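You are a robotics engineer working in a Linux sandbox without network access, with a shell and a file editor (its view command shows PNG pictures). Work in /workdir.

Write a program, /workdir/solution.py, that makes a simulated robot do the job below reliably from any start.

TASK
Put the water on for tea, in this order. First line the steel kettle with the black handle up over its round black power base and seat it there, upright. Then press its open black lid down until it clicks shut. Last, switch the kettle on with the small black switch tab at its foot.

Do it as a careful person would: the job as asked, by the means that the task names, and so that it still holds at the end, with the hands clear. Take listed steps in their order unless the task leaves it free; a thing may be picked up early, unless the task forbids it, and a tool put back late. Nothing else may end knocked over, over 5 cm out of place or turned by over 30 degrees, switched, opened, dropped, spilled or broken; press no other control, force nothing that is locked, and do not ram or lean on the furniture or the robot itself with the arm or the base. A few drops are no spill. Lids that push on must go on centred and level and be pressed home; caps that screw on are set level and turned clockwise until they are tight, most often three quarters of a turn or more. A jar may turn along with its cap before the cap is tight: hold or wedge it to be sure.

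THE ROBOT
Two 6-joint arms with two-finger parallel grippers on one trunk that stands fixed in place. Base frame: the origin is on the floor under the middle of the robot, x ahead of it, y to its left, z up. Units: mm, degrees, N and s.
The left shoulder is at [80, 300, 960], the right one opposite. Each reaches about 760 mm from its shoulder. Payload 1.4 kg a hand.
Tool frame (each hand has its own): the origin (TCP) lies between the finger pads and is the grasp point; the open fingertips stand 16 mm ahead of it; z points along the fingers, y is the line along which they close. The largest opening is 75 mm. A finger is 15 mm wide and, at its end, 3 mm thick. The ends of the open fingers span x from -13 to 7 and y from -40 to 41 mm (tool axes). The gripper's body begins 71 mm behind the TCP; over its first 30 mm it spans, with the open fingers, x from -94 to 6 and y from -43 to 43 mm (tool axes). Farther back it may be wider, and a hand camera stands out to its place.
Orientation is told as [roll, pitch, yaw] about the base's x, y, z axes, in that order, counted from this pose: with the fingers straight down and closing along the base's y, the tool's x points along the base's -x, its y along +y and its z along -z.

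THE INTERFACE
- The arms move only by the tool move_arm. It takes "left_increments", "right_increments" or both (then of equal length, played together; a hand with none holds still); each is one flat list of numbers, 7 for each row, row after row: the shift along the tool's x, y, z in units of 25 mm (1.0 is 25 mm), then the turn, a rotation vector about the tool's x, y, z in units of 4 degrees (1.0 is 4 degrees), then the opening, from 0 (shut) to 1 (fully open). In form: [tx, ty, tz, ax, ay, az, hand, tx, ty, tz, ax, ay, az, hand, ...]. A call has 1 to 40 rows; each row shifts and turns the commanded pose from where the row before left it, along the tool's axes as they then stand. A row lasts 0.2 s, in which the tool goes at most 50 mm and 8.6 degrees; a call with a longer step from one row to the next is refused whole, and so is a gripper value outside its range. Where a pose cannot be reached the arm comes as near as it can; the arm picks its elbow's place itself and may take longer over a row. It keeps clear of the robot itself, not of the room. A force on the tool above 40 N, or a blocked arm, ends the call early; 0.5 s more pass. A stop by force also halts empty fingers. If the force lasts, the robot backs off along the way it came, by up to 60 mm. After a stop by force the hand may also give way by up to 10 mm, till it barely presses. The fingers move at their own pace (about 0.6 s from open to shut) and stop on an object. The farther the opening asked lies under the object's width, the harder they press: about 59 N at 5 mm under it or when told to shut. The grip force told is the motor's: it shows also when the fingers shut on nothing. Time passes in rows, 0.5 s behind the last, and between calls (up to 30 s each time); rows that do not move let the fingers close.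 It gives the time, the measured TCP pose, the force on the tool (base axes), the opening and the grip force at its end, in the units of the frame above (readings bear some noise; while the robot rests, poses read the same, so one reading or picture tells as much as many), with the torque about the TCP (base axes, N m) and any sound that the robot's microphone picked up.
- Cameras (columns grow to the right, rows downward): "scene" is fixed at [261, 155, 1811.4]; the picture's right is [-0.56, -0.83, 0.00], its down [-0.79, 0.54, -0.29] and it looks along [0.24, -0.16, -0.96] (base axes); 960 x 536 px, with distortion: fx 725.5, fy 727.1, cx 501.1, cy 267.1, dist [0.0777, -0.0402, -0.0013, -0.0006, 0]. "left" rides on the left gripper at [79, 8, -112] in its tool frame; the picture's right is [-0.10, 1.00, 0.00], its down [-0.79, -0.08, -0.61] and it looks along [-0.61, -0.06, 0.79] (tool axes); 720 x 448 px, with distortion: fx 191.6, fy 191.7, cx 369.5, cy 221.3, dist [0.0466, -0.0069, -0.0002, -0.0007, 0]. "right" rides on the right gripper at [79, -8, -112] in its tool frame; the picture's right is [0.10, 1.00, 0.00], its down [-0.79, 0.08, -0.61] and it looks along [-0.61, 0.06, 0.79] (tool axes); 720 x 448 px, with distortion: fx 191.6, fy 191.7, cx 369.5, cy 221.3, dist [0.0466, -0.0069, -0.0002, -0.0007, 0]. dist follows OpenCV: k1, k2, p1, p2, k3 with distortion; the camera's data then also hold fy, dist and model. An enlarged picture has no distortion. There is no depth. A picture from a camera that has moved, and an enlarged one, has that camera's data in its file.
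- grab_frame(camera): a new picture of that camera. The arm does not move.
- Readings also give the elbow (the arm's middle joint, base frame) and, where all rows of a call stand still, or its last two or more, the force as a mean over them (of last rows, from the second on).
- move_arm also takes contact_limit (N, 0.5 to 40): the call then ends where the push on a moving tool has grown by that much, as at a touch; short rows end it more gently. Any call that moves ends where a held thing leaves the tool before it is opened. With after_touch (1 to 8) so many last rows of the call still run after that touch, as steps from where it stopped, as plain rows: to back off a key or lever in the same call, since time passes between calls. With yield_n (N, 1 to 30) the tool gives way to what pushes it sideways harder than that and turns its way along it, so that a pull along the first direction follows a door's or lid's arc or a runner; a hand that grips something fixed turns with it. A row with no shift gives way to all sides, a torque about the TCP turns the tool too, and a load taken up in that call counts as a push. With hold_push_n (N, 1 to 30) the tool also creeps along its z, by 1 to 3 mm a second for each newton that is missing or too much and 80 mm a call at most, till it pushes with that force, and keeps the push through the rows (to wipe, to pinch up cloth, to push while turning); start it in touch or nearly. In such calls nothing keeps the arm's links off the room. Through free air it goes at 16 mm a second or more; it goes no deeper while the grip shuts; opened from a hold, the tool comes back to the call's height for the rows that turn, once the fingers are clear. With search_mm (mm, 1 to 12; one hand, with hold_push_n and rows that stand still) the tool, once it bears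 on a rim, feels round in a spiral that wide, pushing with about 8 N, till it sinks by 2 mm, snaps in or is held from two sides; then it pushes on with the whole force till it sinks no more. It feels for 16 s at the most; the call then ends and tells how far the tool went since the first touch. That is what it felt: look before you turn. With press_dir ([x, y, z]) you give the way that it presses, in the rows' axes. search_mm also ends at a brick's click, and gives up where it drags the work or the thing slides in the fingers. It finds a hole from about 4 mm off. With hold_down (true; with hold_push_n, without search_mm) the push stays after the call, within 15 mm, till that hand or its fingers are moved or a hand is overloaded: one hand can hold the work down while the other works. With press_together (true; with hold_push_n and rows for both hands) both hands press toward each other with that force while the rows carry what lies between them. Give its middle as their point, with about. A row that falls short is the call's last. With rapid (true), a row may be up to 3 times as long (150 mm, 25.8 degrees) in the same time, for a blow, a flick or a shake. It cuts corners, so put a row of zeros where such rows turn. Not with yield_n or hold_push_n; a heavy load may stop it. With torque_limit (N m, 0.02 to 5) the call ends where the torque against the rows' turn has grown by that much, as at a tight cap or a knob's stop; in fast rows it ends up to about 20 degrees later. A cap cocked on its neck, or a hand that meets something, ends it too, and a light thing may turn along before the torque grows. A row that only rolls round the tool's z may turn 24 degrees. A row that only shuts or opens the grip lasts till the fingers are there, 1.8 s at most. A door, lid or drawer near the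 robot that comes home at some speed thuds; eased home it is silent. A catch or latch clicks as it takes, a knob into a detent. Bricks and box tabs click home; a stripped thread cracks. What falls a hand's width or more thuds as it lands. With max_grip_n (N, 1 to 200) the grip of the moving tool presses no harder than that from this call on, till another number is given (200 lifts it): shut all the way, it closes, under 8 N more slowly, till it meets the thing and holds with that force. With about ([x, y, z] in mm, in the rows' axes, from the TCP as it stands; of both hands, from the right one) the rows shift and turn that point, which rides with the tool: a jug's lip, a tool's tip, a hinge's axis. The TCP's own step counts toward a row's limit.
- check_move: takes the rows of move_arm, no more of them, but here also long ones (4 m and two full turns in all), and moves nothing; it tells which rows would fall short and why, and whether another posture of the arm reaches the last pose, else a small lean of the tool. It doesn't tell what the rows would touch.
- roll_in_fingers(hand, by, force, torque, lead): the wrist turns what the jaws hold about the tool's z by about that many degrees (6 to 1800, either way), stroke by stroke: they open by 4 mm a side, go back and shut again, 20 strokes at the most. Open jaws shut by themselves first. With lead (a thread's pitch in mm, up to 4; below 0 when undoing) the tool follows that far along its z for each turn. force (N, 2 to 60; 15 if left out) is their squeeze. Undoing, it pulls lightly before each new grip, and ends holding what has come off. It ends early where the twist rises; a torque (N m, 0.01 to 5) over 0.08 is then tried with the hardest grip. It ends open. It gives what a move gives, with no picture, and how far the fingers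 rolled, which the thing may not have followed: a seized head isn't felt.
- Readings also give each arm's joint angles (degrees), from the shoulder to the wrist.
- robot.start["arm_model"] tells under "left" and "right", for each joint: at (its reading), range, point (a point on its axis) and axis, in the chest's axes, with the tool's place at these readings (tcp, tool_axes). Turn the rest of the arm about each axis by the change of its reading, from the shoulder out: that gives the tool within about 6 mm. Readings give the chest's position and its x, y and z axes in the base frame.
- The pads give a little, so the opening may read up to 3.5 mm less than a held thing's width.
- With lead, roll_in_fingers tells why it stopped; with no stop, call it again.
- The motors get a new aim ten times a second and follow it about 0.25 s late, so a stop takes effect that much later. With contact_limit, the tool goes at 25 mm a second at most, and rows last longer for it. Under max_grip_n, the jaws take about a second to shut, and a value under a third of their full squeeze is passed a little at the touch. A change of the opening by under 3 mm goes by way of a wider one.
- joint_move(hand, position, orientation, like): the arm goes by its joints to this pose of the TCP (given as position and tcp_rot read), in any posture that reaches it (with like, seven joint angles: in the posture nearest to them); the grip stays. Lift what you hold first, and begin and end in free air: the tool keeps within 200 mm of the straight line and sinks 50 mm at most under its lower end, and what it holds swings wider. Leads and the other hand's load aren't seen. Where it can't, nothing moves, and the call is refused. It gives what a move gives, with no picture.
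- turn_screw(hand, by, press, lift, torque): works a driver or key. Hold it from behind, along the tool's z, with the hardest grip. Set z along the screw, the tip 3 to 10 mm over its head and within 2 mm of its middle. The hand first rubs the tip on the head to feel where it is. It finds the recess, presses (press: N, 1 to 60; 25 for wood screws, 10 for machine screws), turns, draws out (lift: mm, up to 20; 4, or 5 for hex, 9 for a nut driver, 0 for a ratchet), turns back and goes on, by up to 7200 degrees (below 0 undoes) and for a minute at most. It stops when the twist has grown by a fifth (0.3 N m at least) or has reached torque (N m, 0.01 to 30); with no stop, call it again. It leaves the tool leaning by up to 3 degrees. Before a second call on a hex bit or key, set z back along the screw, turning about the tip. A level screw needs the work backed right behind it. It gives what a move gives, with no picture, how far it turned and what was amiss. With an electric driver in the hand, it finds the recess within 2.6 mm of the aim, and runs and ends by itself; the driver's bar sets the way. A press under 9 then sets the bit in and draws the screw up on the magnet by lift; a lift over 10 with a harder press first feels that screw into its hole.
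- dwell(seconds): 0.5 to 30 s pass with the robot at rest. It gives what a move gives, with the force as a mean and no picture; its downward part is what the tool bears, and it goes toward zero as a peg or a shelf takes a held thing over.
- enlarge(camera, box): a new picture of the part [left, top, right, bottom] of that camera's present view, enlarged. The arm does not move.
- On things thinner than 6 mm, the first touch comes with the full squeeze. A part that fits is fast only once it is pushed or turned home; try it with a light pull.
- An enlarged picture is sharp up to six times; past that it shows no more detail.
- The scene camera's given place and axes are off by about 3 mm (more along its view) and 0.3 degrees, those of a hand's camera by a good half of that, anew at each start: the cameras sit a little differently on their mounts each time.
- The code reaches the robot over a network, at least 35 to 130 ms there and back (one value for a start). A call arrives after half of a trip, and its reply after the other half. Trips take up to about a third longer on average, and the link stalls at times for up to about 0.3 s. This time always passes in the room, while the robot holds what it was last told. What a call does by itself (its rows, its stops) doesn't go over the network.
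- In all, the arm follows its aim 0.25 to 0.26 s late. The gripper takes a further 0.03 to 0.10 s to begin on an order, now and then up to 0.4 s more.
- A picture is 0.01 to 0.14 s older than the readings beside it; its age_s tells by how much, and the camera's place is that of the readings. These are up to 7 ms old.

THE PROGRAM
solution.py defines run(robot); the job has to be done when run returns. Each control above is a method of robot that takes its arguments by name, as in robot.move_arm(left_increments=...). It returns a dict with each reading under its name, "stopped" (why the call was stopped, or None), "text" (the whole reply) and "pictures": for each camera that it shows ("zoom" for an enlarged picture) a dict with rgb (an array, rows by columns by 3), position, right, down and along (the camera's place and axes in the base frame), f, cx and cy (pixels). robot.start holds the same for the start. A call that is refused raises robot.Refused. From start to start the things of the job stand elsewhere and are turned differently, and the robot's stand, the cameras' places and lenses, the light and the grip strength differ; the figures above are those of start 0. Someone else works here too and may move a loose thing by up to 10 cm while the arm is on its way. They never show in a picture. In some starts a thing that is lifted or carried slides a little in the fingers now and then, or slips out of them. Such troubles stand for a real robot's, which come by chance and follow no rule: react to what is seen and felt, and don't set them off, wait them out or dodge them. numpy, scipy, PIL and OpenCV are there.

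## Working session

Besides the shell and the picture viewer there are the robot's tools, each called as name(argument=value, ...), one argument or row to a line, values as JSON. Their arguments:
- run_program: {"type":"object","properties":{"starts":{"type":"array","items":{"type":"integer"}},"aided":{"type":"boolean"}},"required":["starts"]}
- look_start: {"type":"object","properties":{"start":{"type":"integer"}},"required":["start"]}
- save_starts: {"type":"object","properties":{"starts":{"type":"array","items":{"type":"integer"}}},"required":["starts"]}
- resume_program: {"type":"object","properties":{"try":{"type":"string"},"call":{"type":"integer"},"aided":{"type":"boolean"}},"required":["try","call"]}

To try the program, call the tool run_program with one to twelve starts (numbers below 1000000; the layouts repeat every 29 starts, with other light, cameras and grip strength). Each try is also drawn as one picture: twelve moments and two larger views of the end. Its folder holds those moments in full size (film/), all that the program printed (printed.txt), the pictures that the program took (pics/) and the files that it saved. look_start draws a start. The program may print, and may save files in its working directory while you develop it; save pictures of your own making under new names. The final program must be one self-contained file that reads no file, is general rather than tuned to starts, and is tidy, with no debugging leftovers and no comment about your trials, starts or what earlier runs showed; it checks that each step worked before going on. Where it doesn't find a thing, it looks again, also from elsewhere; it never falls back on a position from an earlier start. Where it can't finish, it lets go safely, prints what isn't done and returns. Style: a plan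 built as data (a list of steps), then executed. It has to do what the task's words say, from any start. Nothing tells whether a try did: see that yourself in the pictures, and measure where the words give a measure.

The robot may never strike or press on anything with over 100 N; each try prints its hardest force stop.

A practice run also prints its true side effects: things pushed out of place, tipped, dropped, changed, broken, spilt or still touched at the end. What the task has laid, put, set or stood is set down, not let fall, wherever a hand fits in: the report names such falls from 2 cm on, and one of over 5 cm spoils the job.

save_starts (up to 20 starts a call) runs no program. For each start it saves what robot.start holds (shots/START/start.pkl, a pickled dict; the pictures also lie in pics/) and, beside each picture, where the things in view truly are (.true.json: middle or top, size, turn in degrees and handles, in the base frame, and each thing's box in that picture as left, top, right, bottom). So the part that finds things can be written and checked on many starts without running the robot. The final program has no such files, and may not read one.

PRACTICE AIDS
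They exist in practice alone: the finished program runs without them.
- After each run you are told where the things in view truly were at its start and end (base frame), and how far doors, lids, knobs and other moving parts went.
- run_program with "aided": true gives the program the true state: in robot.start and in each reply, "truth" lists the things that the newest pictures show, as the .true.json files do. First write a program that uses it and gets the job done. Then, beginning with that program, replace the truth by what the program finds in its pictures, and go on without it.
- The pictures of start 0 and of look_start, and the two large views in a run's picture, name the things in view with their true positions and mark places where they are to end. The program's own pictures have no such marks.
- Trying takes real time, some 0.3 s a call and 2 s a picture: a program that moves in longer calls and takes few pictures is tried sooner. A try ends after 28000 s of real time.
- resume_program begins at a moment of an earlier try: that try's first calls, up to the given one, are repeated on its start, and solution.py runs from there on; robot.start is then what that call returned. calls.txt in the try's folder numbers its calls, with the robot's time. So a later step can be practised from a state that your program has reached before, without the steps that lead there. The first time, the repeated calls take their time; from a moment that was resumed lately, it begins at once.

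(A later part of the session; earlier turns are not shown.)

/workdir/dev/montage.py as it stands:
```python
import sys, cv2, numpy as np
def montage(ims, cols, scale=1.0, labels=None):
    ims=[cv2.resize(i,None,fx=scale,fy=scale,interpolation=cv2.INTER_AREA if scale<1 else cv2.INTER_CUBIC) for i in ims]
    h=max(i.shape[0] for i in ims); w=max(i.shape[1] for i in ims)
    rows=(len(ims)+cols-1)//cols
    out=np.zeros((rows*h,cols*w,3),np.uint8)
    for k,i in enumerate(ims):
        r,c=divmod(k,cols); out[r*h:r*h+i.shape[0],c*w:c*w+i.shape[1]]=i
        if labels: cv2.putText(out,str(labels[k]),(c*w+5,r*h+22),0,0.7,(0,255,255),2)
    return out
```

```bash
cd /workdir; cat dev/debug.py; cat dev/mk.sh; cat dev/lk.py; cat dev/lg.py; cat dev/sm.py; cat dev/ed.py; cat dev/mp.py; ls runs | tail -30
```

```text
# ======== development hooks
import pickle, sys, time
sys.path.insert(0,'/workdir/dev')
import lib as _lib
np.set_printoptions(precision=1,suppress=True,linewidth=200)
_LOG=open('log.txt','w'); _S=dict(r=None,T={},views=[],calls=0)
def _log(*a): print(f"[{_S['r']['time_s']:.0f}s]" if _S['r'] else '',*a,file=_LOG,flush=True)
_read=Arm.read
def _r(self,reply):
    _S['r']=reply
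    if reply.get('truth'): _S['T'].update(_lib.truth(reply['truth']))
    e=_lib.extra(reply)
    if e and reply is not self.robot.start and any('heard' in l or 'stop' in l for l in e): _log('  reply',e)
    return _read(self,reply)
Arm.read=_r
_search=View.search
def _s(self,outline,*a):
    f=_search(self,outline,*a); _S.setdefault('fits',[]).append(f"{'B' if outline is base_outline else 'K'}{f.count}/{f.share:.2f}"); return f
View.search=_s
_init=View.__init__
def _i(self,p):
    _S['pic']=p; _init(self,p)
View.__init__=_i
def _state(j):
    s=' '.join(_S.pop('fits',[])); T=_S['T']
    if 'kettle' in T and j.kettle is not None:
        K=_lib.kettle_pose6(T); b=np.array(T['kettle base']['centre'])
        s+=f" | true h {K[2,3]-760:.0f} tilt {tilt(K):.1f} off {K[:2,3]-b[:2]} lid {T['kettle lid']['now']:.0f}"
        if j.base is not None: s+=f" | est h {j.kettle[2,3]-j.base[2,3]:.0f} tilt {tilt(j.kettle):.1f}/{tilt(j.base):.1f} off {j.kettle[:2,3]-j.base[:2,3]}"
    elif j.kettle is not None and j.base is not None:
        s+=f" | est h {j.kettle[2,3]-j.base[2,3]:.0f} tilt {tilt(j.kettle):.1f}/{tilt(j.base):.1f} off {j.kettle[:2,3]-j.base[:2,3]}"
    if j.near is not None:
        H=inverse(j.near)@j.arm.pose; s+=f" | hand {H[:3,3]}"
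        if j.grip is not None: s+=f" slid {difference(j.grasp,j.grip)[3:]} gap {j.arm.gap} bias {j.arm.bias}"
    return s
def _wrap(name):
    if not hasattr(Job,name): return None
    f=getattr(Job,name)
    def w(j,*a,**k):
        try: r=f(j,*a,**k)
        except Trouble as t: _log(name,'TROUBLE',t,_state(j)); raise
        _log(name,r if isinstance(r,(bool,np.bool_)) else '',_state(j), *(('grasp',[i for i,g in enumerate(GRASPS) if g is j.grasp],'q',j.arm.joints.round()) if name=='approach_handle' else ())); return r
    setattr(Job,name,w); return w
_W={n:_wrap(n) for n in ('survey','approach_handle','close_in','take_handle','lift_kettle','watch','set_down','leave_handle','is_seated','look_at_lid','shut_lid','lid_is_shut','press','press_tab','lamp_is_lit','let_go')}
PLAN=[Step(s.aim,[_W.get(m.__name__,m) for m in s.moves],_W.get(s.check.__name__,s.check),s.attempts) for s in PLAN]

class _Proxy:
    def __init__(s,r): s._r=r
    def __getattr__(s,n):
        a=getattr(s._r,n)
        if n not in ('grab_frame','enlarge'): return a
        def f(**k):
            r=a(**k)
            if 'heard' in r['text']: _log('  picture reply',r['text'])
            if r.get('truth'): _S['T'].update(_lib.truth(r['truth']))
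            return r
        return f
_run=run
def run(robot):
    t=time.time(); c=time.process_time()
    try: _run(_Proxy(robot))
    finally: _log('real',round(time.time()-t),'cpu',round(time.process_time()-c))
_JL=open('joints.txt','w')
def _jw(name):
    f=getattr(Arm,name)
    def w(a,command,x):
        if name=='send_line' and sys._getframe(1).f_code.co_name=='send_joints': _log('REFUSED',a.joints,a.load[0])
        before=a.joints.copy(); aim=a.linkage.solve(command,a.joints)[0]
        try: f(a,command,x)
        finally: print(name[5],_S['r']['time_s'],round(a.load[0][2],1),*np.r_[before,aim,a.joints,a.sag(a.joints,a.load),a.bias].round(3),file=_JL,flush=True)
    setattr(Arm,name,w)
_jw('send_line'); _jw('send_joints')

_LK=[]
_lc=Job.look_close
def _lc2(j,*a):
    rec=dict(near=j.near.copy(),pose=j.arm.pose.copy(),gap=j.arm.gap,lid=j.lid,t=_S['r']['time_s'],held=j.grip is not None,kettle=j.kettle,base=j.base,counter=j.counter)
    try: v=_lc(j,*a); rec['found']=j.near.copy(); return v
    finally:
        rec['T']=dict(_S['T']); p=dict(_S['pic']); p['rgb']=cv2.imencode('.png',np.asarray(p['rgb'],np.uint8))[1]; rec['pic']=p; _LK.append(rec); pickle.dump(_LK,open('looks.pkl','wb'))
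Job.look_close=_lc2
cd /workdir; if [ "$1" = clean ]; then cp dev/prog.py solution.py; else cat dev/prog.py dev/debug.py > solution.py; fi; python3 -c "import ast;ast.parse(open('solution.py').read())"
import sys,pickle,glob; sys.path.insert(0,'/workdir/dev')
from prog import *
from montage import montage
np.set_printoptions(precision=1,suppress=True,linewidth=200)
def looks(run): return pickle.load(open(glob.glob(f'/workdir/runs/{run}')[0]+'/looks.pkl','rb'))
def view_of(r):
    p=dict(r['pic']); p['rgb']=cv2.imdecode(p['rgb'],1); v=View(p); v.hide([apply(r['pose'],x) for x in hand_parts(r['gap'])],1.5); return v
def at(L,t): return min(L,key=lambda r:abs(r['t']-t))
def crop(v,pts,marks,size=520,gam=.55):
    px=np.clip(v.pixels(pts),0,[719,447]); c=(px.min(0)+px.max(0))/2; h=max(np.ptp(px,axis=0))/2+12; s=size/2/h
    M=np.array([[-s,0,size/2+s*c[0]],[0,-s,size/2+s*c[1]]]); im=cv2.warpAffine((255*(v.rgb[...,::-1]/255)**gam).astype(np.uint8).copy(),M,(size,size),flags=cv2.INTER_CUBIC)
    for P,col in marks:
        for q in v.pixels(P)@M[:,:2].T+M[:,2]: cv2.circle(im,(int(q[0]*16),int(q[1]*16)),16,col,-1,cv2.LINE_AA,4)
    return im
if __name__=='__main__':
    ims=[];lab=[]
    for run,t,off,h in (('024_start7',60.4,(-3.4,.3),16.3),('024_start7',48.4,(-3.2,-2.3),41),('024_start3',61.3,(0,-5.9),16.3),('024_start3',49,(.6,.7),37)):
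        L=looks(run); r=at(L,t); v=view_of(r); K=r['found']
        B=K@inverse(r['kettle'])@shift(r['kettle'][:3,3]-[*off,h])
        o=ring(np.arange(0,360,8.)); lo,hi=apply(B,o*89.5),apply(B,o*89.5+23*Z)
        ims.append(crop(v,np.vstack([lo,hi]),[(lo,(0,0,255)),(hi,(0,255,0)),(apply(K,kettle_outline(apply(inverse(K),v.eye),82.)[:,:3]),(255,128,0))],700)); lab.append(f'{run} {r["t"]}')
    cv2.imwrite('/workdir/view/mp.png',montage(ims,2,1.,lab))
import sys,glob,re
# lg.py run [from to] : compact log
t0=float(sys.argv[2]) if len(sys.argv)>2 else 0; t1=float(sys.argv[3]) if len(sys.argv)>3 else 1e9
for f in sorted(glob.glob(f'/workdir/runs/{sys.argv[1]}*/log.txt')):
    if re.search(r'start\d+$',sys.argv[1]) and not f.split('/')[-2]==sys.argv[1]: continue
    print('==',f.split('/')[-2])
    for l in open(f):
        m=re.match(r'\[(\d+)s\]',l)
        if m and not t0<=int(m.group(1))<=t1: continue
        l=re.sub(r' +',' ',l.strip()).replace('[ ','[').replace(' ]',']')
        l=re.sub(r' bias .*','',l); l=l.replace(' lid 82','').replace(' tilt ',' t').replace('true h ','T h').replace('est h ','E h').replace(' off ',' ').replace('/0.','/.')
        if l.split()[1]=='watch':
            l=re.sub(r' \| hand .*? slid',' s',l).replace('watch ','w').replace('True','+').replace('False','-')
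            l=re.sub(r' gap 2\d\.\d','',l)
        elif l.split()[1] in('close_in','look_at_lid','lid_is_shut','press','press_tab','shut_lid','lamp_is_lit','leave_handle'): l=re.sub(r'\| E .*?\| hand','| hand',l)
        print(l)
import sys,glob,re,numpy as np
# sm.py run : one line for each start
for f in sorted(glob.glob(f'/workdir/runs/{sys.argv[1]}*/log.txt')):
    L=open(f).read().split('\n'); K=[(int(a),float(b)) for l in L for a,b in re.findall(r'K(\d+)/(\S+)',l)]
    W=[l for l in L if ' watch ' in l]; H=[float(m.group(1)) for l in W for m in [re.search(r'true h (\S+)',l) or re.search(r'est h (\S+)',l)] if m]
    seat=[re.sub(r' +',' ',re.sub(r'.*is_seated (\w+).*?\| (true h \S+ tilt \S+ off \[.*?\])?.*(est h .*?\]).*',r'\1 \2 \3',l)) for l in L if 'is_seated' in l]
    g=[re.search(r'grasp (\S+)',l).group(1) for l in L if 'grasp [' in l]
    sl=[np.array(m.group(1).split(),float) for l in W for m in [re.search(r'slid \[(.*?)\]',l)] if m]
    print(f.split('/')[-2],'grasp',*g,'watches',len(W),'maxh',max(H or [0]),'slid',np.abs(sl).max() if sl else '-','minK',min(k for k,_ in K),min(s for _,s in K),'clicks',sum('click' in l for l in L),'stops',sum('stopped' in l and 'reply' in l for l in L),'refused',sum('REFUSED' in l for l in L),'trouble',sum('TROUBLE' in l for l in L),'|',' ; '.join(seat),L[-2])
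class Ed:
    def __init__(s,p='/workdir/dev/prog.py'): s.p=p; s.s=open(p).read()
    def rep(s,a,b):
        assert s.s.count(a)==1,(s.s.count(a),a)
        s.s=s.s.replace(a,b)
    def between(s,a,b,new):
        i=s.s.index(a); j=s.s.index(b,i); s.s=s.s[:i]+new+s.s[j:]
    def save(s): open(s.p,'w').write(s.s)
import sys; sys.path.insert(0,'/workdir/dev')
from montage import *
import glob
# mp.py run cols scale names...
run=glob.glob(f'/workdir/runs/{sys.argv[1]}*')[0]; cols=int(sys.argv[2]); sc=float(sys.argv[3])
ims=[];lab=[]
for n in sys.argv[4:]:
    for f in sorted(glob.glob(f'{run}/pics/{n}*.png')):
        i=cv2.imread(f)
        if 'left' in f or 'right' in f: i=i[::-1,::-1]
        i=(255*(i/255.)**0.7).astype(np.uint8)
        ims.append(i);lab.append(f.split('/')[-1][:-4])
cv2.imwrite('/workdir/view/mp.png',montage(ims,cols,sc,lab))
017_start1
018_start1
019_start1
020_start1
021_start1
022_start1
023_start12
023_start18
024_start12
024_start3
024_start7
025_start0
025_start2
025_start4
025_start5
025_start6
025_start8
026_start8
027_start8
028_start8
029_start10
029_start11
029_start13
029_start14
029_start15
029_start16
029_start17
029_start19
029_start8
029_start9
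```

```bash
cd /workdir; python3 dev/lg.py 029_start8 0 110; ls runs/029_start8 runs/029_start8/film; ls runs/029_start8/pics | head -60 | tr '\n' ' '
```

```text
== 029_start8
[1s] survey K123/1.00 B80/.89 | T h-0 t0.1 [-146. -213.6] | E h-0 t0.7/.0 [-147.3 -215.6]
[22s] survey B79/.88 | T h-0 t0.1 [-146. -213.6] | E h-0 t0.7/.0 [-147.4 -215.5]
[24s] approach_handle | T h-0 t0.1 [-146. -213.6] | E h-0 t0.7/.0 [-147.4 -215.5] grasp [0] q [62. 33. 110. -31. 151. 98.]
[29s] close_in K102/.93 K104/.95 | T h-0 t0.1 [-146. -213.6] | hand [134.4 -37.8 189.9]
[32s] close_in K103/.96 | T h-0 t0.1 [-146. -213.6] | hand [110.9 -15. 182.9]
[35s] close_in K95/.96 | T h-0 t0.0 [-146. -214.] | hand [96.4 -0.5 181.7]
[38s] take_handle K98/.95 | T h0 t0.2 [-146.3 -214.6] | E h-0 t0.7/.0 [-147.4 -215.5] | hand [91.9 -5.3 179.6] slid [-0.9 1.1 -1.5] gap 26.6
[40s] lift_kettle | T h2 t1.3 [-150.8 -212.5] | E h11 t1.9/.0 [-147.5 -207.2] | hand [88.7 -5.8 189.9] slid [-0.9 1.1 -1.5] gap 26.0
[40s] w- K92/.93 K83/.99 B55/.61 | T h2 t1.4 [-150.8 -213.2] | E h6 t1.1/.0 [-151.7 -214.7] s [-1.8 2.9 -1.8]
[42s] w- K93/.92 K86/.99 B60/.67 | T h31 t1.0 [-149.4 -210.] | E h34 t0.9/.0 [-150.1 -212.] s [-1.8 2.9 -1.8]
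[44s] w- K91/.92 K81/.99 B52/.58 | T h33 t0.7 [-131.1 -180.9] | E h36 t0.4/.0 [-132.4 -181.8] s [-1.7 3. -1.9]
[45s] w- K93/.93 K80/.96 B36/.47 | T h32 t0.7 [-114.4 -154.] | E h36 t0.6/.0 [-109. -142.3] s [-1.7 2.9 -1.9]
[47s] wTROUBLE the hand does not see the kettle where it was K29/.33 K35/.38 | T h36 t28.6 [-147.9 -172.1] lid -0 | E h63 t3.3/.0 [-73.3 -109.6] s [-1.7 2.9 -1.9] gap 44.4
[65s] set_down | T h17 t13.8 [-191.8 -282.7] lid -0 | E h49 t9.4/.0 [-122. -239.4] | hand [92.1 -5. 180.7]
[69s] let_go | T h-0 t0.2 [-201. -274.5] lid -0 | E h49 t9.4/.0 [-122. -239.4] | hand [175. -75.3 182.6]
[69s] is_seated False | T h-0 t0.2 [-201. -274.5] lid -0 | E h49 t9.4/.0 [-122. -239.4] | hand [175. -75.3 182.6]
[70s] survey K86/.77 B81/.90 | T h-0 t0.2 [-201. -274.5] lid -0 | E h2 t0.6/.0 [-201.6 -275.6] | hand [175. -75.3 182.6]
[84s] survey B81/.90 | T h-0 t0.2 [-201. -274.5] lid -0 | E h6 t0.8/.0 [-202.4 -275.7] | hand [193.3 -91.8 368.]
[86s] approach_handle | T h-0 t0.2 [-201. -274.5] lid -0 | E h6 t0.8/.0 [-202.4 -275.7] | hand [207.3 -83. 151.9] grasp [0] q [71. 36. 105. -26. 156. 102.]
[90s] close_in K90/.78 K88/.79 | T h-0 t0.2 [-201. -274.5] lid -0 | hand [132.4 -36.7 191.]
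[92s] close_in K85/.81 | T h-0 t0.2 [-201. -274.5] lid -0 | hand [110.6 -14.2 184.2]
[95s] close_in K82/.82 | T h-0 t0.1 [-200.7 -274.5] lid -0 | hand [97.1 -0.5 181.1]
[98s] take_handle K78/.78 | T h-0 t0.1 [-202.9 -275.8] lid -0 | E h6 t0.8/.0 [-202.4 -275.7] | hand [89.6 -3.9 179.] slid [-1.5 0.4 -1.8] gap 26.0
[100s] lift_kettle | T h3 t1.9 [-208.5 -272.] lid -0 | E h16 t2.1/.0 [-203.6 -266.2] | hand [86.5 -5. 188.6] slid [-1.5 0.4 -1.8] gap 25.5
[100s] w- K76/.79 K55/.69 B62/.69 | T h6 t1.7 [-208.5 -272.6] lid -0 | E h30 t0.6/.0 [-210.3 -274.4] s [-2.4 1.9 -1.8]
[102s] w- K77/.78 K69/.90 B63/.70 | T h7 t2.0 [-187.1 -241.3] lid -0 | E h33 t1.0/.0 [-190. -244.3] s [-2.2 2.2 -1.9]
[104s] wTROUBLE the kettle has slid in the fingers K42/.50 K56/.68 K57/.55 B61/.68 | T h18 t11.9 [-184.9 -232.] lid -0 | E h43 t12.8/.0 [-187.3 -246.2] s [-4.2 15.8 -1.6] gap 35.4
runs/029_start8:
calls.txt
film
film.png
joints.txt
log.txt
looks.pkl
pics
printed.txt
solution.py

runs/029_start8/film:
00_0s.png
01_28s.png
02_51s.png
03_70s.png
04_95s.png
05_119s.png
06_140s.png
07_174s.png
08_200s.png
09_236s.png
10_286s.png
11_323s.png
000_left.json 000_left.png 000_right.json 000_right.png 000_scene.json 000_scene.png 002_scene.json 002_scene.png 010_scene.json 010_scene.png 014_left.json 014_left.png 018_left.json 018_left.png 022_left.json 022_left.png 027_left.json 027_left.png 029_left.json 029_left.png 034_left.json 034_left.png 035_zoom.json 035_zoom.png 037_left.json 037_left.png 038_zoom.json 038_zoom.png 040_left.json 040_left.png 041_zoom.json 041_zoom.png 044_left.json 044_left.png 045_zoom.json 045_zoom.png 047_left.json 047_left.png 073_scene.json 073_scene.png 077_scene.json 077_scene.png 080_left.json 080_left.png 085_left.json 085_left.png 088_left.json 088_left.png 092_left.json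 092_left.png 094_left.json 094_left.png 098_left.json 098_left.png 099_zoom.json 099_zoom.png 102_left.json 102_left.png 103_zoom.json 103_zoom.png 
```

```bash
cd /workdir; python3 dev/sm.py 029; python3 dev/lg.py 029_start15 0 100
```

```text
029_start10 grasp [0] watches 12 maxh 43.0 slid 0.6 minK 56 0.88 clicks 2 stops 0 refused 0 trouble 0 | True true h 16 tilt 0.1 off [1.1 0.4] est h 17 tilt 0.0/0.6 off [1.6 0.9] [105s] real 254 cpu 29
029_start11 grasp [4] watches 11 maxh 40.0 slid 4.9 minK 70 0.86 clicks 2 stops 0 refused 0 trouble 0 | True true h 16 tilt 0.0 off [1.6 0.1] est h 17 tilt 0.0/0.5 off [2. 0.5] [115s] real 282 cpu 31
029_start13 grasp [0] watches 14 maxh 36.0 slid 5.1 minK 47 0.57 clicks 2 stops 0 refused 0 trouble 0 | True true h 16 tilt 0.2 off [ 1.6 -2.2] est h 17 tilt 0.0/0.4 off [ 1.9 -1.2] [116s] real 301 cpu 34
029_start14 grasp [0] watches 11 maxh 40.0 slid 2.5 minK 66 0.85 clicks 2 stops 0 refused 0 trouble 0 | True true h 16 tilt 0.2 off [0.5 0.2] est h 16 tilt 0.0/0.4 off [0.8 1.2] [104s] real 250 cpu 29
029_start15 grasp [3] [3] watches 15 maxh 41.0 slid 4.6 minK 44 0.45 clicks 1 stops 0 refused 0 trouble 6 | False true h 0 tilt 0.1 off [-175.5 -243.8] est h 3 tilt 2.1/0.5 off [-142. -239.5] ; False true h -0 tilt 0.1 off [-190.2 -267. ] est h 43 tilt 6.4/0.0 off [-173. -275.2] ; False true h -0 tilt 0.1 off [-190.2 -267. ] est h 37 tilt 1.5/0.0 off [-191.2 -264.6] ; False true h -0 tilt 0.1 off [-190.2 -267. ] est h 34 tilt 1.4/0.0 off [-191.2 -264.9] ; False true h -0 tilt 0.1 off [-190.2 -267. ] est h 32 tilt 1.5/0.0 off [-191.3 -265.1] ; False true h -0 tilt 0.1 off [-190.2 -267. ] est h 31 tilt 1.5/0.0 off [-191.3 -265.1] [157s] real 330 cpu 36
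029_start16 grasp [0] watches 12 maxh 44.0 slid 2.6 minK 64 0.9 clicks 2 stops 0 refused 0 trouble 0 | True true h 16 tilt 0.1 off [ 0.4 -0.9] est h 16 tilt 0.0/0.7 off [1.6 0. ] [106s] real 272 cpu 32
029_start17 grasp [0] watches 13 maxh 47.0 slid 2.6 minK 50 0.74 clicks 2 stops 0 refused 0 trouble 0 | True true h 16 tilt 0.1 off [ 0.1 -2.3] est h 16 tilt 0.0/0.2 off [-0.3 -1.1] [121s] real 283 cpu 32
029_start19 grasp [0] watches 12 maxh 35.0 slid 2.3 minK 72 0.85 clicks 2 stops 0 refused 0 trouble 0 | True true h 16 tilt 0.1 off [ 0.8 -0.5] est h 17 tilt 0.0/0.4 off [0.8 0.6] [109s] real 226 cpu 24
029_start8 grasp [0] [0] [0] [0] [0] [0] watches 35 maxh 50.0 slid 15.8 minK 29 0.33 clicks 0 stops 0 refused 0 trouble 2 | False true h -0 tilt 0.2 off [-201. -274.5] est h 49 tilt 9.4/0.0 off [-122. -239.4] ; False true h -0 tilt 0.2 off [-173. -243.8] est h 10 tilt 3.5/0.0 off [-184.7 -257.8] ; False true h 16 tilt 0.1 off [-1.9 -0.3] est h 6 tilt 0.9/1.1 off [2.5 1.9] ; False true h 16 tilt 0.2 off [0.7 2.8] est h 7 tilt 2.2/1.1 off [-4.3 -0.4] ; False true h 16 tilt 0.1 off [ 1.5 -0.1] est h 9 tilt 1.6/1.0 off [-2.9 -1.9] ; False true h 16 tilt 0.1 off [-3.8 -0. ] est h 3 tilt 1.8/0.2 off [-6.7 -1.7] [322s] real 754 cpu 76
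029_start9 grasp [0] watches 10 maxh 43.0 slid 2.8 minK 69 0.88 clicks 2 stops 0 refused 0 trouble 0 | True true h 16 tilt 0.2 off [-0.7 -1.2] est h 17 tilt 0.0/0.5 off [-1. -0.3] [106s] real 269 cpu 29
== 029_start15
[1s] survey K108/.91 B80/.89 | T h0 t0.0 [-145.4 -240.3] | E h-0 t0.4/.0 [-146.7 -241.8]
[17s] survey B81/.90 | T h0 t0.0 [-145.4 -240.3] | E h-1 t0.4/.0 [-146.7 -241.7]
[20s] approach_handle | T h0 t0.0 [-145.4 -240.3] | E h-1 t0.4/.0 [-146.7 -241.7] grasp [3] q [-1. 26. 99. 28. 22. -2.]
[25s] close_in K106/.86 K99/.84 | T h0 t0.0 [-145.4 -240.3] | hand [141.7 -29.7 199.6]
[28s] close_in K101/.89 | T h0 t0.0 [-145.4 -240.3] | hand [112.6 -10.2 187.2]
[32s] close_in K89/.86 K90/.87 | T h0 t0.0 [-145.4 -240.3] | hand [95.5 0.9 180.6]
[34s] take_handle K101/.89 | T h0 t0.1 [-146. -240.1] | E h-1 t0.4/.0 [-146.7 -241.7] | hand [94.3 -2.5 178.6] slid [-0.8 0.3 -0.5] gap 25.0
[37s] lift_kettle | T h8 t1.1 [-150.4 -238.2] | E h17 t1.2/.0 [-143.8 -241.9] | hand [93. -3.7 194.9] slid [-0.8 0.3 -0.5] gap 25.0
[37s] w- K98/.88 K92/.98 B66/.73 | T h8 t1.5 [-152.1 -238.1] | E h10 t1.0/.0 [-152.5 -238.8] s [-1.1 1.3 0.4]
[38s] w- K96/.86 K93/.93 B70/.78 | T h38 t1.6 [-143.5 -238.8] | E h39 t1.7/.0 [-143.6 -240.1] s [-1.3 2. 1.2]
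[40s] w- K104/.96 K84/.86 B67/.74 | T h33 t1.7 [-117. -199.9] | E h36 t1.4/.0 [-117.8 -201.2] s [-1.7 2.7 2.3]
[42s] w- K97/.96 K83/.84 B68/.76 | T h33 t1.6 [-97.4 -168.6] | E h35 t1.4/.0 [-98.2 -170.5] s [-2. 3. 2.8]
[44s] w- K89/.94 K73/.92 B53/.67 | T h34 t1.4 [-80.8 -138.] | E h36 t0.9/.0 [-80.3 -138.8] s [-2.2 3.4 3.3]
[46s] w- K84/.88 K67/.97 B44/.67 | T h32 t1.4 [-66.2 -106.7] | E h36 t0.8/.0 [-66.1 -107.8] s [-2.4 3.6 3.7]
[48s] w- K86/.89 K99/1.00 | T h31 t1.8 [-51.1 -76.8] | E h32 t1.2/.0 [-51.6 -77.4] s [-2.1 4.3 3.8]
[49s] w- K88/.89 K103/1.00 | T h37 t1.2 [-35.9 -51.] | E h36 t1.1/.0 [-37. -51.2] s [-2.2 4.3 4.]
[51s] w+ K87/.86 K108/1.00 B19/.86 | T h34 t1.0 [-26.3 -35.] | E h34 t0.6/.5 [-25.7 -34.2] s [-2.4 4.3 4.1]
[52s] w- K94/.91 K108/.97 B12/.86 B12/.86 | T h39 t1.1 [-12.9 -18.] | E h38 t0.7/.5 [-12.6 -16.9] s [-2.2 4.4 4.2]
[54s] w- K95/.94 K98/.98 B12/.86 B12/.86 | T h38 t0.9 [-3.2 1.2] | E h35 t0.5/.5 [-2.7 1.6] s [-2.2 4.6 4.3]
[56s] w- K95/.94 K97/.98 B19/.51 B11/.85 B11/.85 | T h41 t0.5 [-0.1 -2.] | E h40 t0.6/.5 [0.3 -0.8] s [-2.1 4.5 4.4]
[58s] w- K95/.94 K95/.97 B23/.62 B10/.77 B10/.77 | T h41 t0.3 [-0.2 -1.3] | E h39 t0.6/.5 [0.3 -0.7] s [-2.1 4.6 4.3]
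[60s] wTROUBLE the base is not under the kettle K95/.94 K95/.98 B24/.65 B10/.77 B10/.77 | T h41 t0.1 [0. -0.9] | E h39 t0.6/.5 [0.1 -0.8] s [-2.2 4.6 4.4]
[78s] reply ['heard: click']
[78s] set_down | T h0 t0.1 [-175.5 -243.8] lid -0 | E h3 t2.1/.5 [-142. -239.5] | hand [94.7 -2.9 179.2]
[82s] let_go | T h0 t0.1 [-175.5 -243.8] lid -0 | E h3 t2.1/.5 [-142. -239.5] | hand [178.8 -39.7 202.]
[82s] is_seated False | T h0 t0.1 [-175.5 -243.8] lid -0 | E h3 t2.1/.5 [-142. -239.5] | hand [178.8 -39.7 202.]
[83s] survey B81/.90 | T h0 t0.1 [-175.5 -243.8] lid -0 | E h12 t0.9/.0 [-176.6 -244.3] | hand [178.8 -39.7 202.]
[89s] survey B80/.89 | T h0 t0.1 [-175.5 -243.8] lid -0 | E h26 t1.2/.0 [-176.9 -243.5] | hand [198.6 9.4 390.6]
[95s] survey B81/.90 | T h0 t0.1 [-175.5 -243.8] lid -0 | E h35 t1.3/.0 [-177.1 -242.4] | hand [201.5 10.6 399.5]
[97s] approach_handle | T h0 t0.1 [-175.5 -243.8] lid -0 | E h35 t1.3/.0 [-177.1 -242.4] | hand [171.6 -53. 213.6] grasp [3] q [-3. 40. 69. 76. 18. -36.]
```

```bash
cd /workdir; python3 dev/mp.py 029_start8 2 0.9 044_left 047_left 102_left 105_left 106_left; sed -n 40,50p runs/029_start8/calls.txt | cut -c1-260; python3 dev/lg.py 029_start13 0 75; python3 dev/lg.py 029_start17 0 75
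```

```text
40 45.9 s enlarge
41 47.1 s joint_move
42 47.3 s grab_frame
43 49.6 s joint_move
44 50.4 s joint_move
45 51.2 s joint_move
46 52.1 s joint_move
47 52.9 s joint_move
48 53.7 s joint_move
49 54.5 s joint_move
50 55.4 s joint_move
== 029_start13
[1s] survey K189/1.00 B72/.80 | T h-0 t0.1 [-113. -195.6] | E h-0 t0.6/.0 [-114. -198.1]
[22s] survey B72/.80 | T h-0 t0.1 [-113. -195.6] | E h-4 t0.6/.0 [-112.6 -198.5]
[25s] approach_handle | T h-0 t0.1 [-113. -195.6] | E h-4 t0.6/.0 [-112.6 -198.5] grasp [0] q [64. 31. 114. -33. 153. 99.]
[31s] close_in K47/.57 K101/.92 K106/.95 | T h-0 t0.1 [-113. -195.6] | hand [134.3 -38.1 193.7]
[34s] close_in K105/.95 | T h-0 t0.1 [-113. -195.6] | hand [108.9 -13.8 181.6]
[37s] close_in K98/.95 | T h0 t0.2 [-113. -195.4] | hand [98.1 0.1 181.3]
[39s] take_handle K100/.95 | T h0 t0.2 [-113.3 -197.2] | E h-4 t0.6/.0 [-112.6 -198.5] | hand [93.5 -4. 178.4] slid [-1.4 1.8 -1.7] gap 26.0
[42s] lift_kettle | T h3 t1.4 [-120. -194.8] | E h8 t1.7/.0 [-114.5 -191.8] | hand [92.3 -4.7 190.1] slid [-1.4 1.8 -1.7] gap 26.0
[42s] w- K93/.93 K106/.99 B60/.67 | T h3 t1.3 [-119.8 -194.5] | E h6 t1.5/.0 [-121.8 -195.9] s [-2. 3.2 -2.1]
[44s] w- K98/.93 K102/1.00 B66/.73 | T h35 t2.4 [-116.5 -202.5] | E h38 t2.0/.0 [-118.4 -203.4] s [-1.9 3.3 -1.8]
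[46s] w- K100/.93 K103/1.00 B63/.70 | T h24 t1.2 [-105.1 -171.7] | E h26 t1.6/.0 [-106.9 -172.8] s [-1.9 5.1 -0.8]
[47s] w- K100/.93 K102/1.00 B61/.68 | T h32 t0.7 [-106. -169.] | E h35 t1.0/.0 [-108.1 -170.] s [-1.9 5.1 -0.7]
[49s] w- K100/.93 K101/.99 B58/.74 | T h35 t0.9 [-89.4 -142.1] | E h41 t0.5/.0 [-91.6 -143.] s [-1.9 5.1 -0.7]
[51s] w- K100/.93 K95/.99 B47/.75 | T h33 t1.1 [-71.1 -114.] | E h39 t0.5/.0 [-74.2 -114.4] s [-1.9 5. -0.7]
[53s] w- K97/.90 K90/1.00 | T h32 t0.4 [-53.8 -85.2] | E h37 t0.3/.0 [-56.7 -85.9] s [-1.9 5. -0.8]
[54s] w- K98/.89 K104/.91 | T h34 t0.9 [-35.8 -57.1] | E h39 t0.6/.0 [-37.7 -58.1] s [-1.9 4.9 -0.7]
[56s] w+ K96/.86 K111/.96 B27/1.00 | T h35 t1.2 [-17.2 -28.6] | E h38 t0.8/.5 [-19.7 -32.5] s [-1.8 5.1 -0.7]
[58s] w+ K93/.86 K116/.96 B26/.96 | T h33 t0.8 [-8.8 -17.9] | E h36 t0.5/.2 [-8.6 -18.6] s [-1.9 4.9 -0.8]
[59s] w+ K93/.86 K112/.93 B31/.94 | T h36 t0.9 [1.6 2.1] | E h37 t0.5/.2 [2. 2.] s [-2. 4.8 -0.8]
[61s] w+ K93/.86 K112/.93 B32/.94 | T h30 t0.5 [1.8 2.5] | E h33 t0.1/.4 [3.3 2.9] s [-2. 4.8 -0.8]
[62s] w+ K93/.86 K116/.95 B41/.91 | T h20 t1.2 [-3.8 1.8] | E h20 t0.9/.3 [-3. 2.2] s [-2. 4.7 -0.8]
[64s] w+ K95/.87 K114/.94 B40/.93 | T h22 t1.2 [-2.8 -1.5] | E h22 t0.5/.2 [-2.4 -0.7] s [-1.8 5.1 -0.7]
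[71s] set_down | T h16 t0.2 [1.6 -2.2] | E h8 t0.7/.2 [-3.6 -1.] | hand [95.6 -5.5 178.7]
[74s] leave_handle K94/.91 | T h16 t0.2 [1.6 -2.2] | hand [164.4 -64.8 196.3]
[74s] is_seated True K95/.91 K145/.96 B42/.95 | T h16 t0.2 [1.6 -2.2] | E h17 t0.0/.4 [1.9 -1.2] | hand [165. -65.8 193.5]
== 029_start17
[1s] survey K189/1.00 B70/.78 | T h0 t0.2 [-121.2 -255.7] | E h-0 t0.4/.0 [-122.1 -255.1]
[23s] survey B72/.80 | T h0 t0.2 [-121.2 -255.7] | E h-3 t0.3/.0 [-120.8 -255.4]
[26s] approach_handle | T h0 t0.2 [-121.2 -255.7] | E h-3 t0.3/.0 [-120.8 -255.4] grasp [0] q [63. 32. 112. -32. 152. 99.]
[32s] close_in K104/.94 K103/.94 | T h0 t0.2 [-121.2 -255.7] | hand [136.6 -37.7 189.3]
[35s] close_in K103/.97 | T h0 t0.2 [-121.2 -255.7] | hand [111.5 -13.9 185.5]
[37s] close_in K96/.97 | T h0 t0.2 [-121.2 -255.7] | hand [96.6 -0.5 178.5]
[40s] take_handle K100/.95 | T h0 t0.2 [-121.8 -256.4] | E h-3 t0.3/.0 [-120.8 -255.4] | hand [94.1 -2.8 174.6] slid [-2.2 1.5 -0.9] gap 25.8
[42s] lift_kettle | T h4 t2.5 [-128.6 -250.7] | E h7 t2.0/.0 [-124.8 -246.9] | hand [92.5 -5.4 184.4] slid [-2.2 1.5 -0.9] gap 25.6
[42s] w- K98/.95 K103/.99 B77/.86 | T h5 t2.4 [-128.3 -250.5] | E h5 t2.3/.0 [-129.5 -249.2] s [-2.6 2.4 -1.]
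[44s] w- K99/.93 K103/1.00 B72/.80 | T h38 t0.7 [-127.2 -248.2] | E h40 t0.6/.0 [-128.6 -246.6] s [-2.5 2.4 -0.9]
[46s] w- K99/.93 K100/1.00 B69/.77 | T h29 t1.6 [-112.5 -210.9] | E h30 t1.3/.0 [-114.5 -209.7] s [-2.5 2.4 -0.9]
[48s] w- K97/.91 K92/1.00 B67/.74 | T h37 t0.4 [-96.6 -180.9] | E h39 t0.3/.0 [-98.7 -180.3] s [-2.5 2.5 -1.]
[50s] w- K98/.92 K85/.97 B60/.82 | T h34 t0.4 [-80.9 -149.8] | E h38 t0.5/.0 [-82.9 -148.7] s [-2.5 2.4 -0.9]
[51s] w- K97/.90 K96/.91 B26/.46 | T h37 t0.2 [-63.9 -119.3] | E h39 t0.5/.0 [-62.5 -106.6] s [-2.6 2.4 -1.]
[53s] w- K96/.89 K109/.92 | T h34 t0.4 [-49.5 -93.7] | E h35 t0.2/.0 [-46. -80.9] s [-2.5 2.5 -1.]
[55s] w- K97/.90 K112/.95 | T h37 t0.6 [-34.2 -67.6] | E h32 t1.0/.0 [-23.4 -53.2] s [-2.6 2.5 -1.]
[56s] w+ K98/.91 K109/.92 B25/.93 | T h47 t0.4 [-19.5 -40.8] | E h46 t0.2/.5 [-20.6 -39.5] s [-2.5 2.5 -1.]
[58s] w+ K101/.94 K104/.93 B24/1.00 | T h40 t0.7 [-11.4 -24.3] | E h40 t0.3/.9 [-11.5 -22.6] s [-2.4 2.6 -1.]
[60s] w+ K99/.93 K102/.93 B39/.95 | T h39 t0.8 [-0.9 -0.9] | E h39 t0.9/.9 [-1.8 -0.5] s [-2.6 2.6 -1.1]
[61s] w+ K100/.94 K106/.98 B41/.93 | T h25 t0.3 [0.1 3.] | E h25 t1.3/1.3 [-0.3 3.2] s [-2.5 2.5 -0.8]
[63s] w+ K100/.94 K107/.97 B41/.93 | T h25 t0.2 [-0.6 -0.4] | E h25 t1.5/1.6 [-1.1 -0.2] s [-2.5 2.5 -0.9]
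[71s] set_down | T h16 t0.1 [0.1 -2.3] | E h9 t0.9/1.6 [-3.3 0.8] | hand [93.6 -3.2 174.8]
[74s] leave_handle K96/.94 | T h16 t0.1 [0.1 -2.3] | hand [164. -67.6 196.5]
[74s] is_seated True K102/.94 K126/.93 B36/.92 | T h16 t0.1 [0.1 -2.3] | E h16 t0.0/.2 [-0.3 -1.1] | hand [162.7 -69.6 199.7]
```

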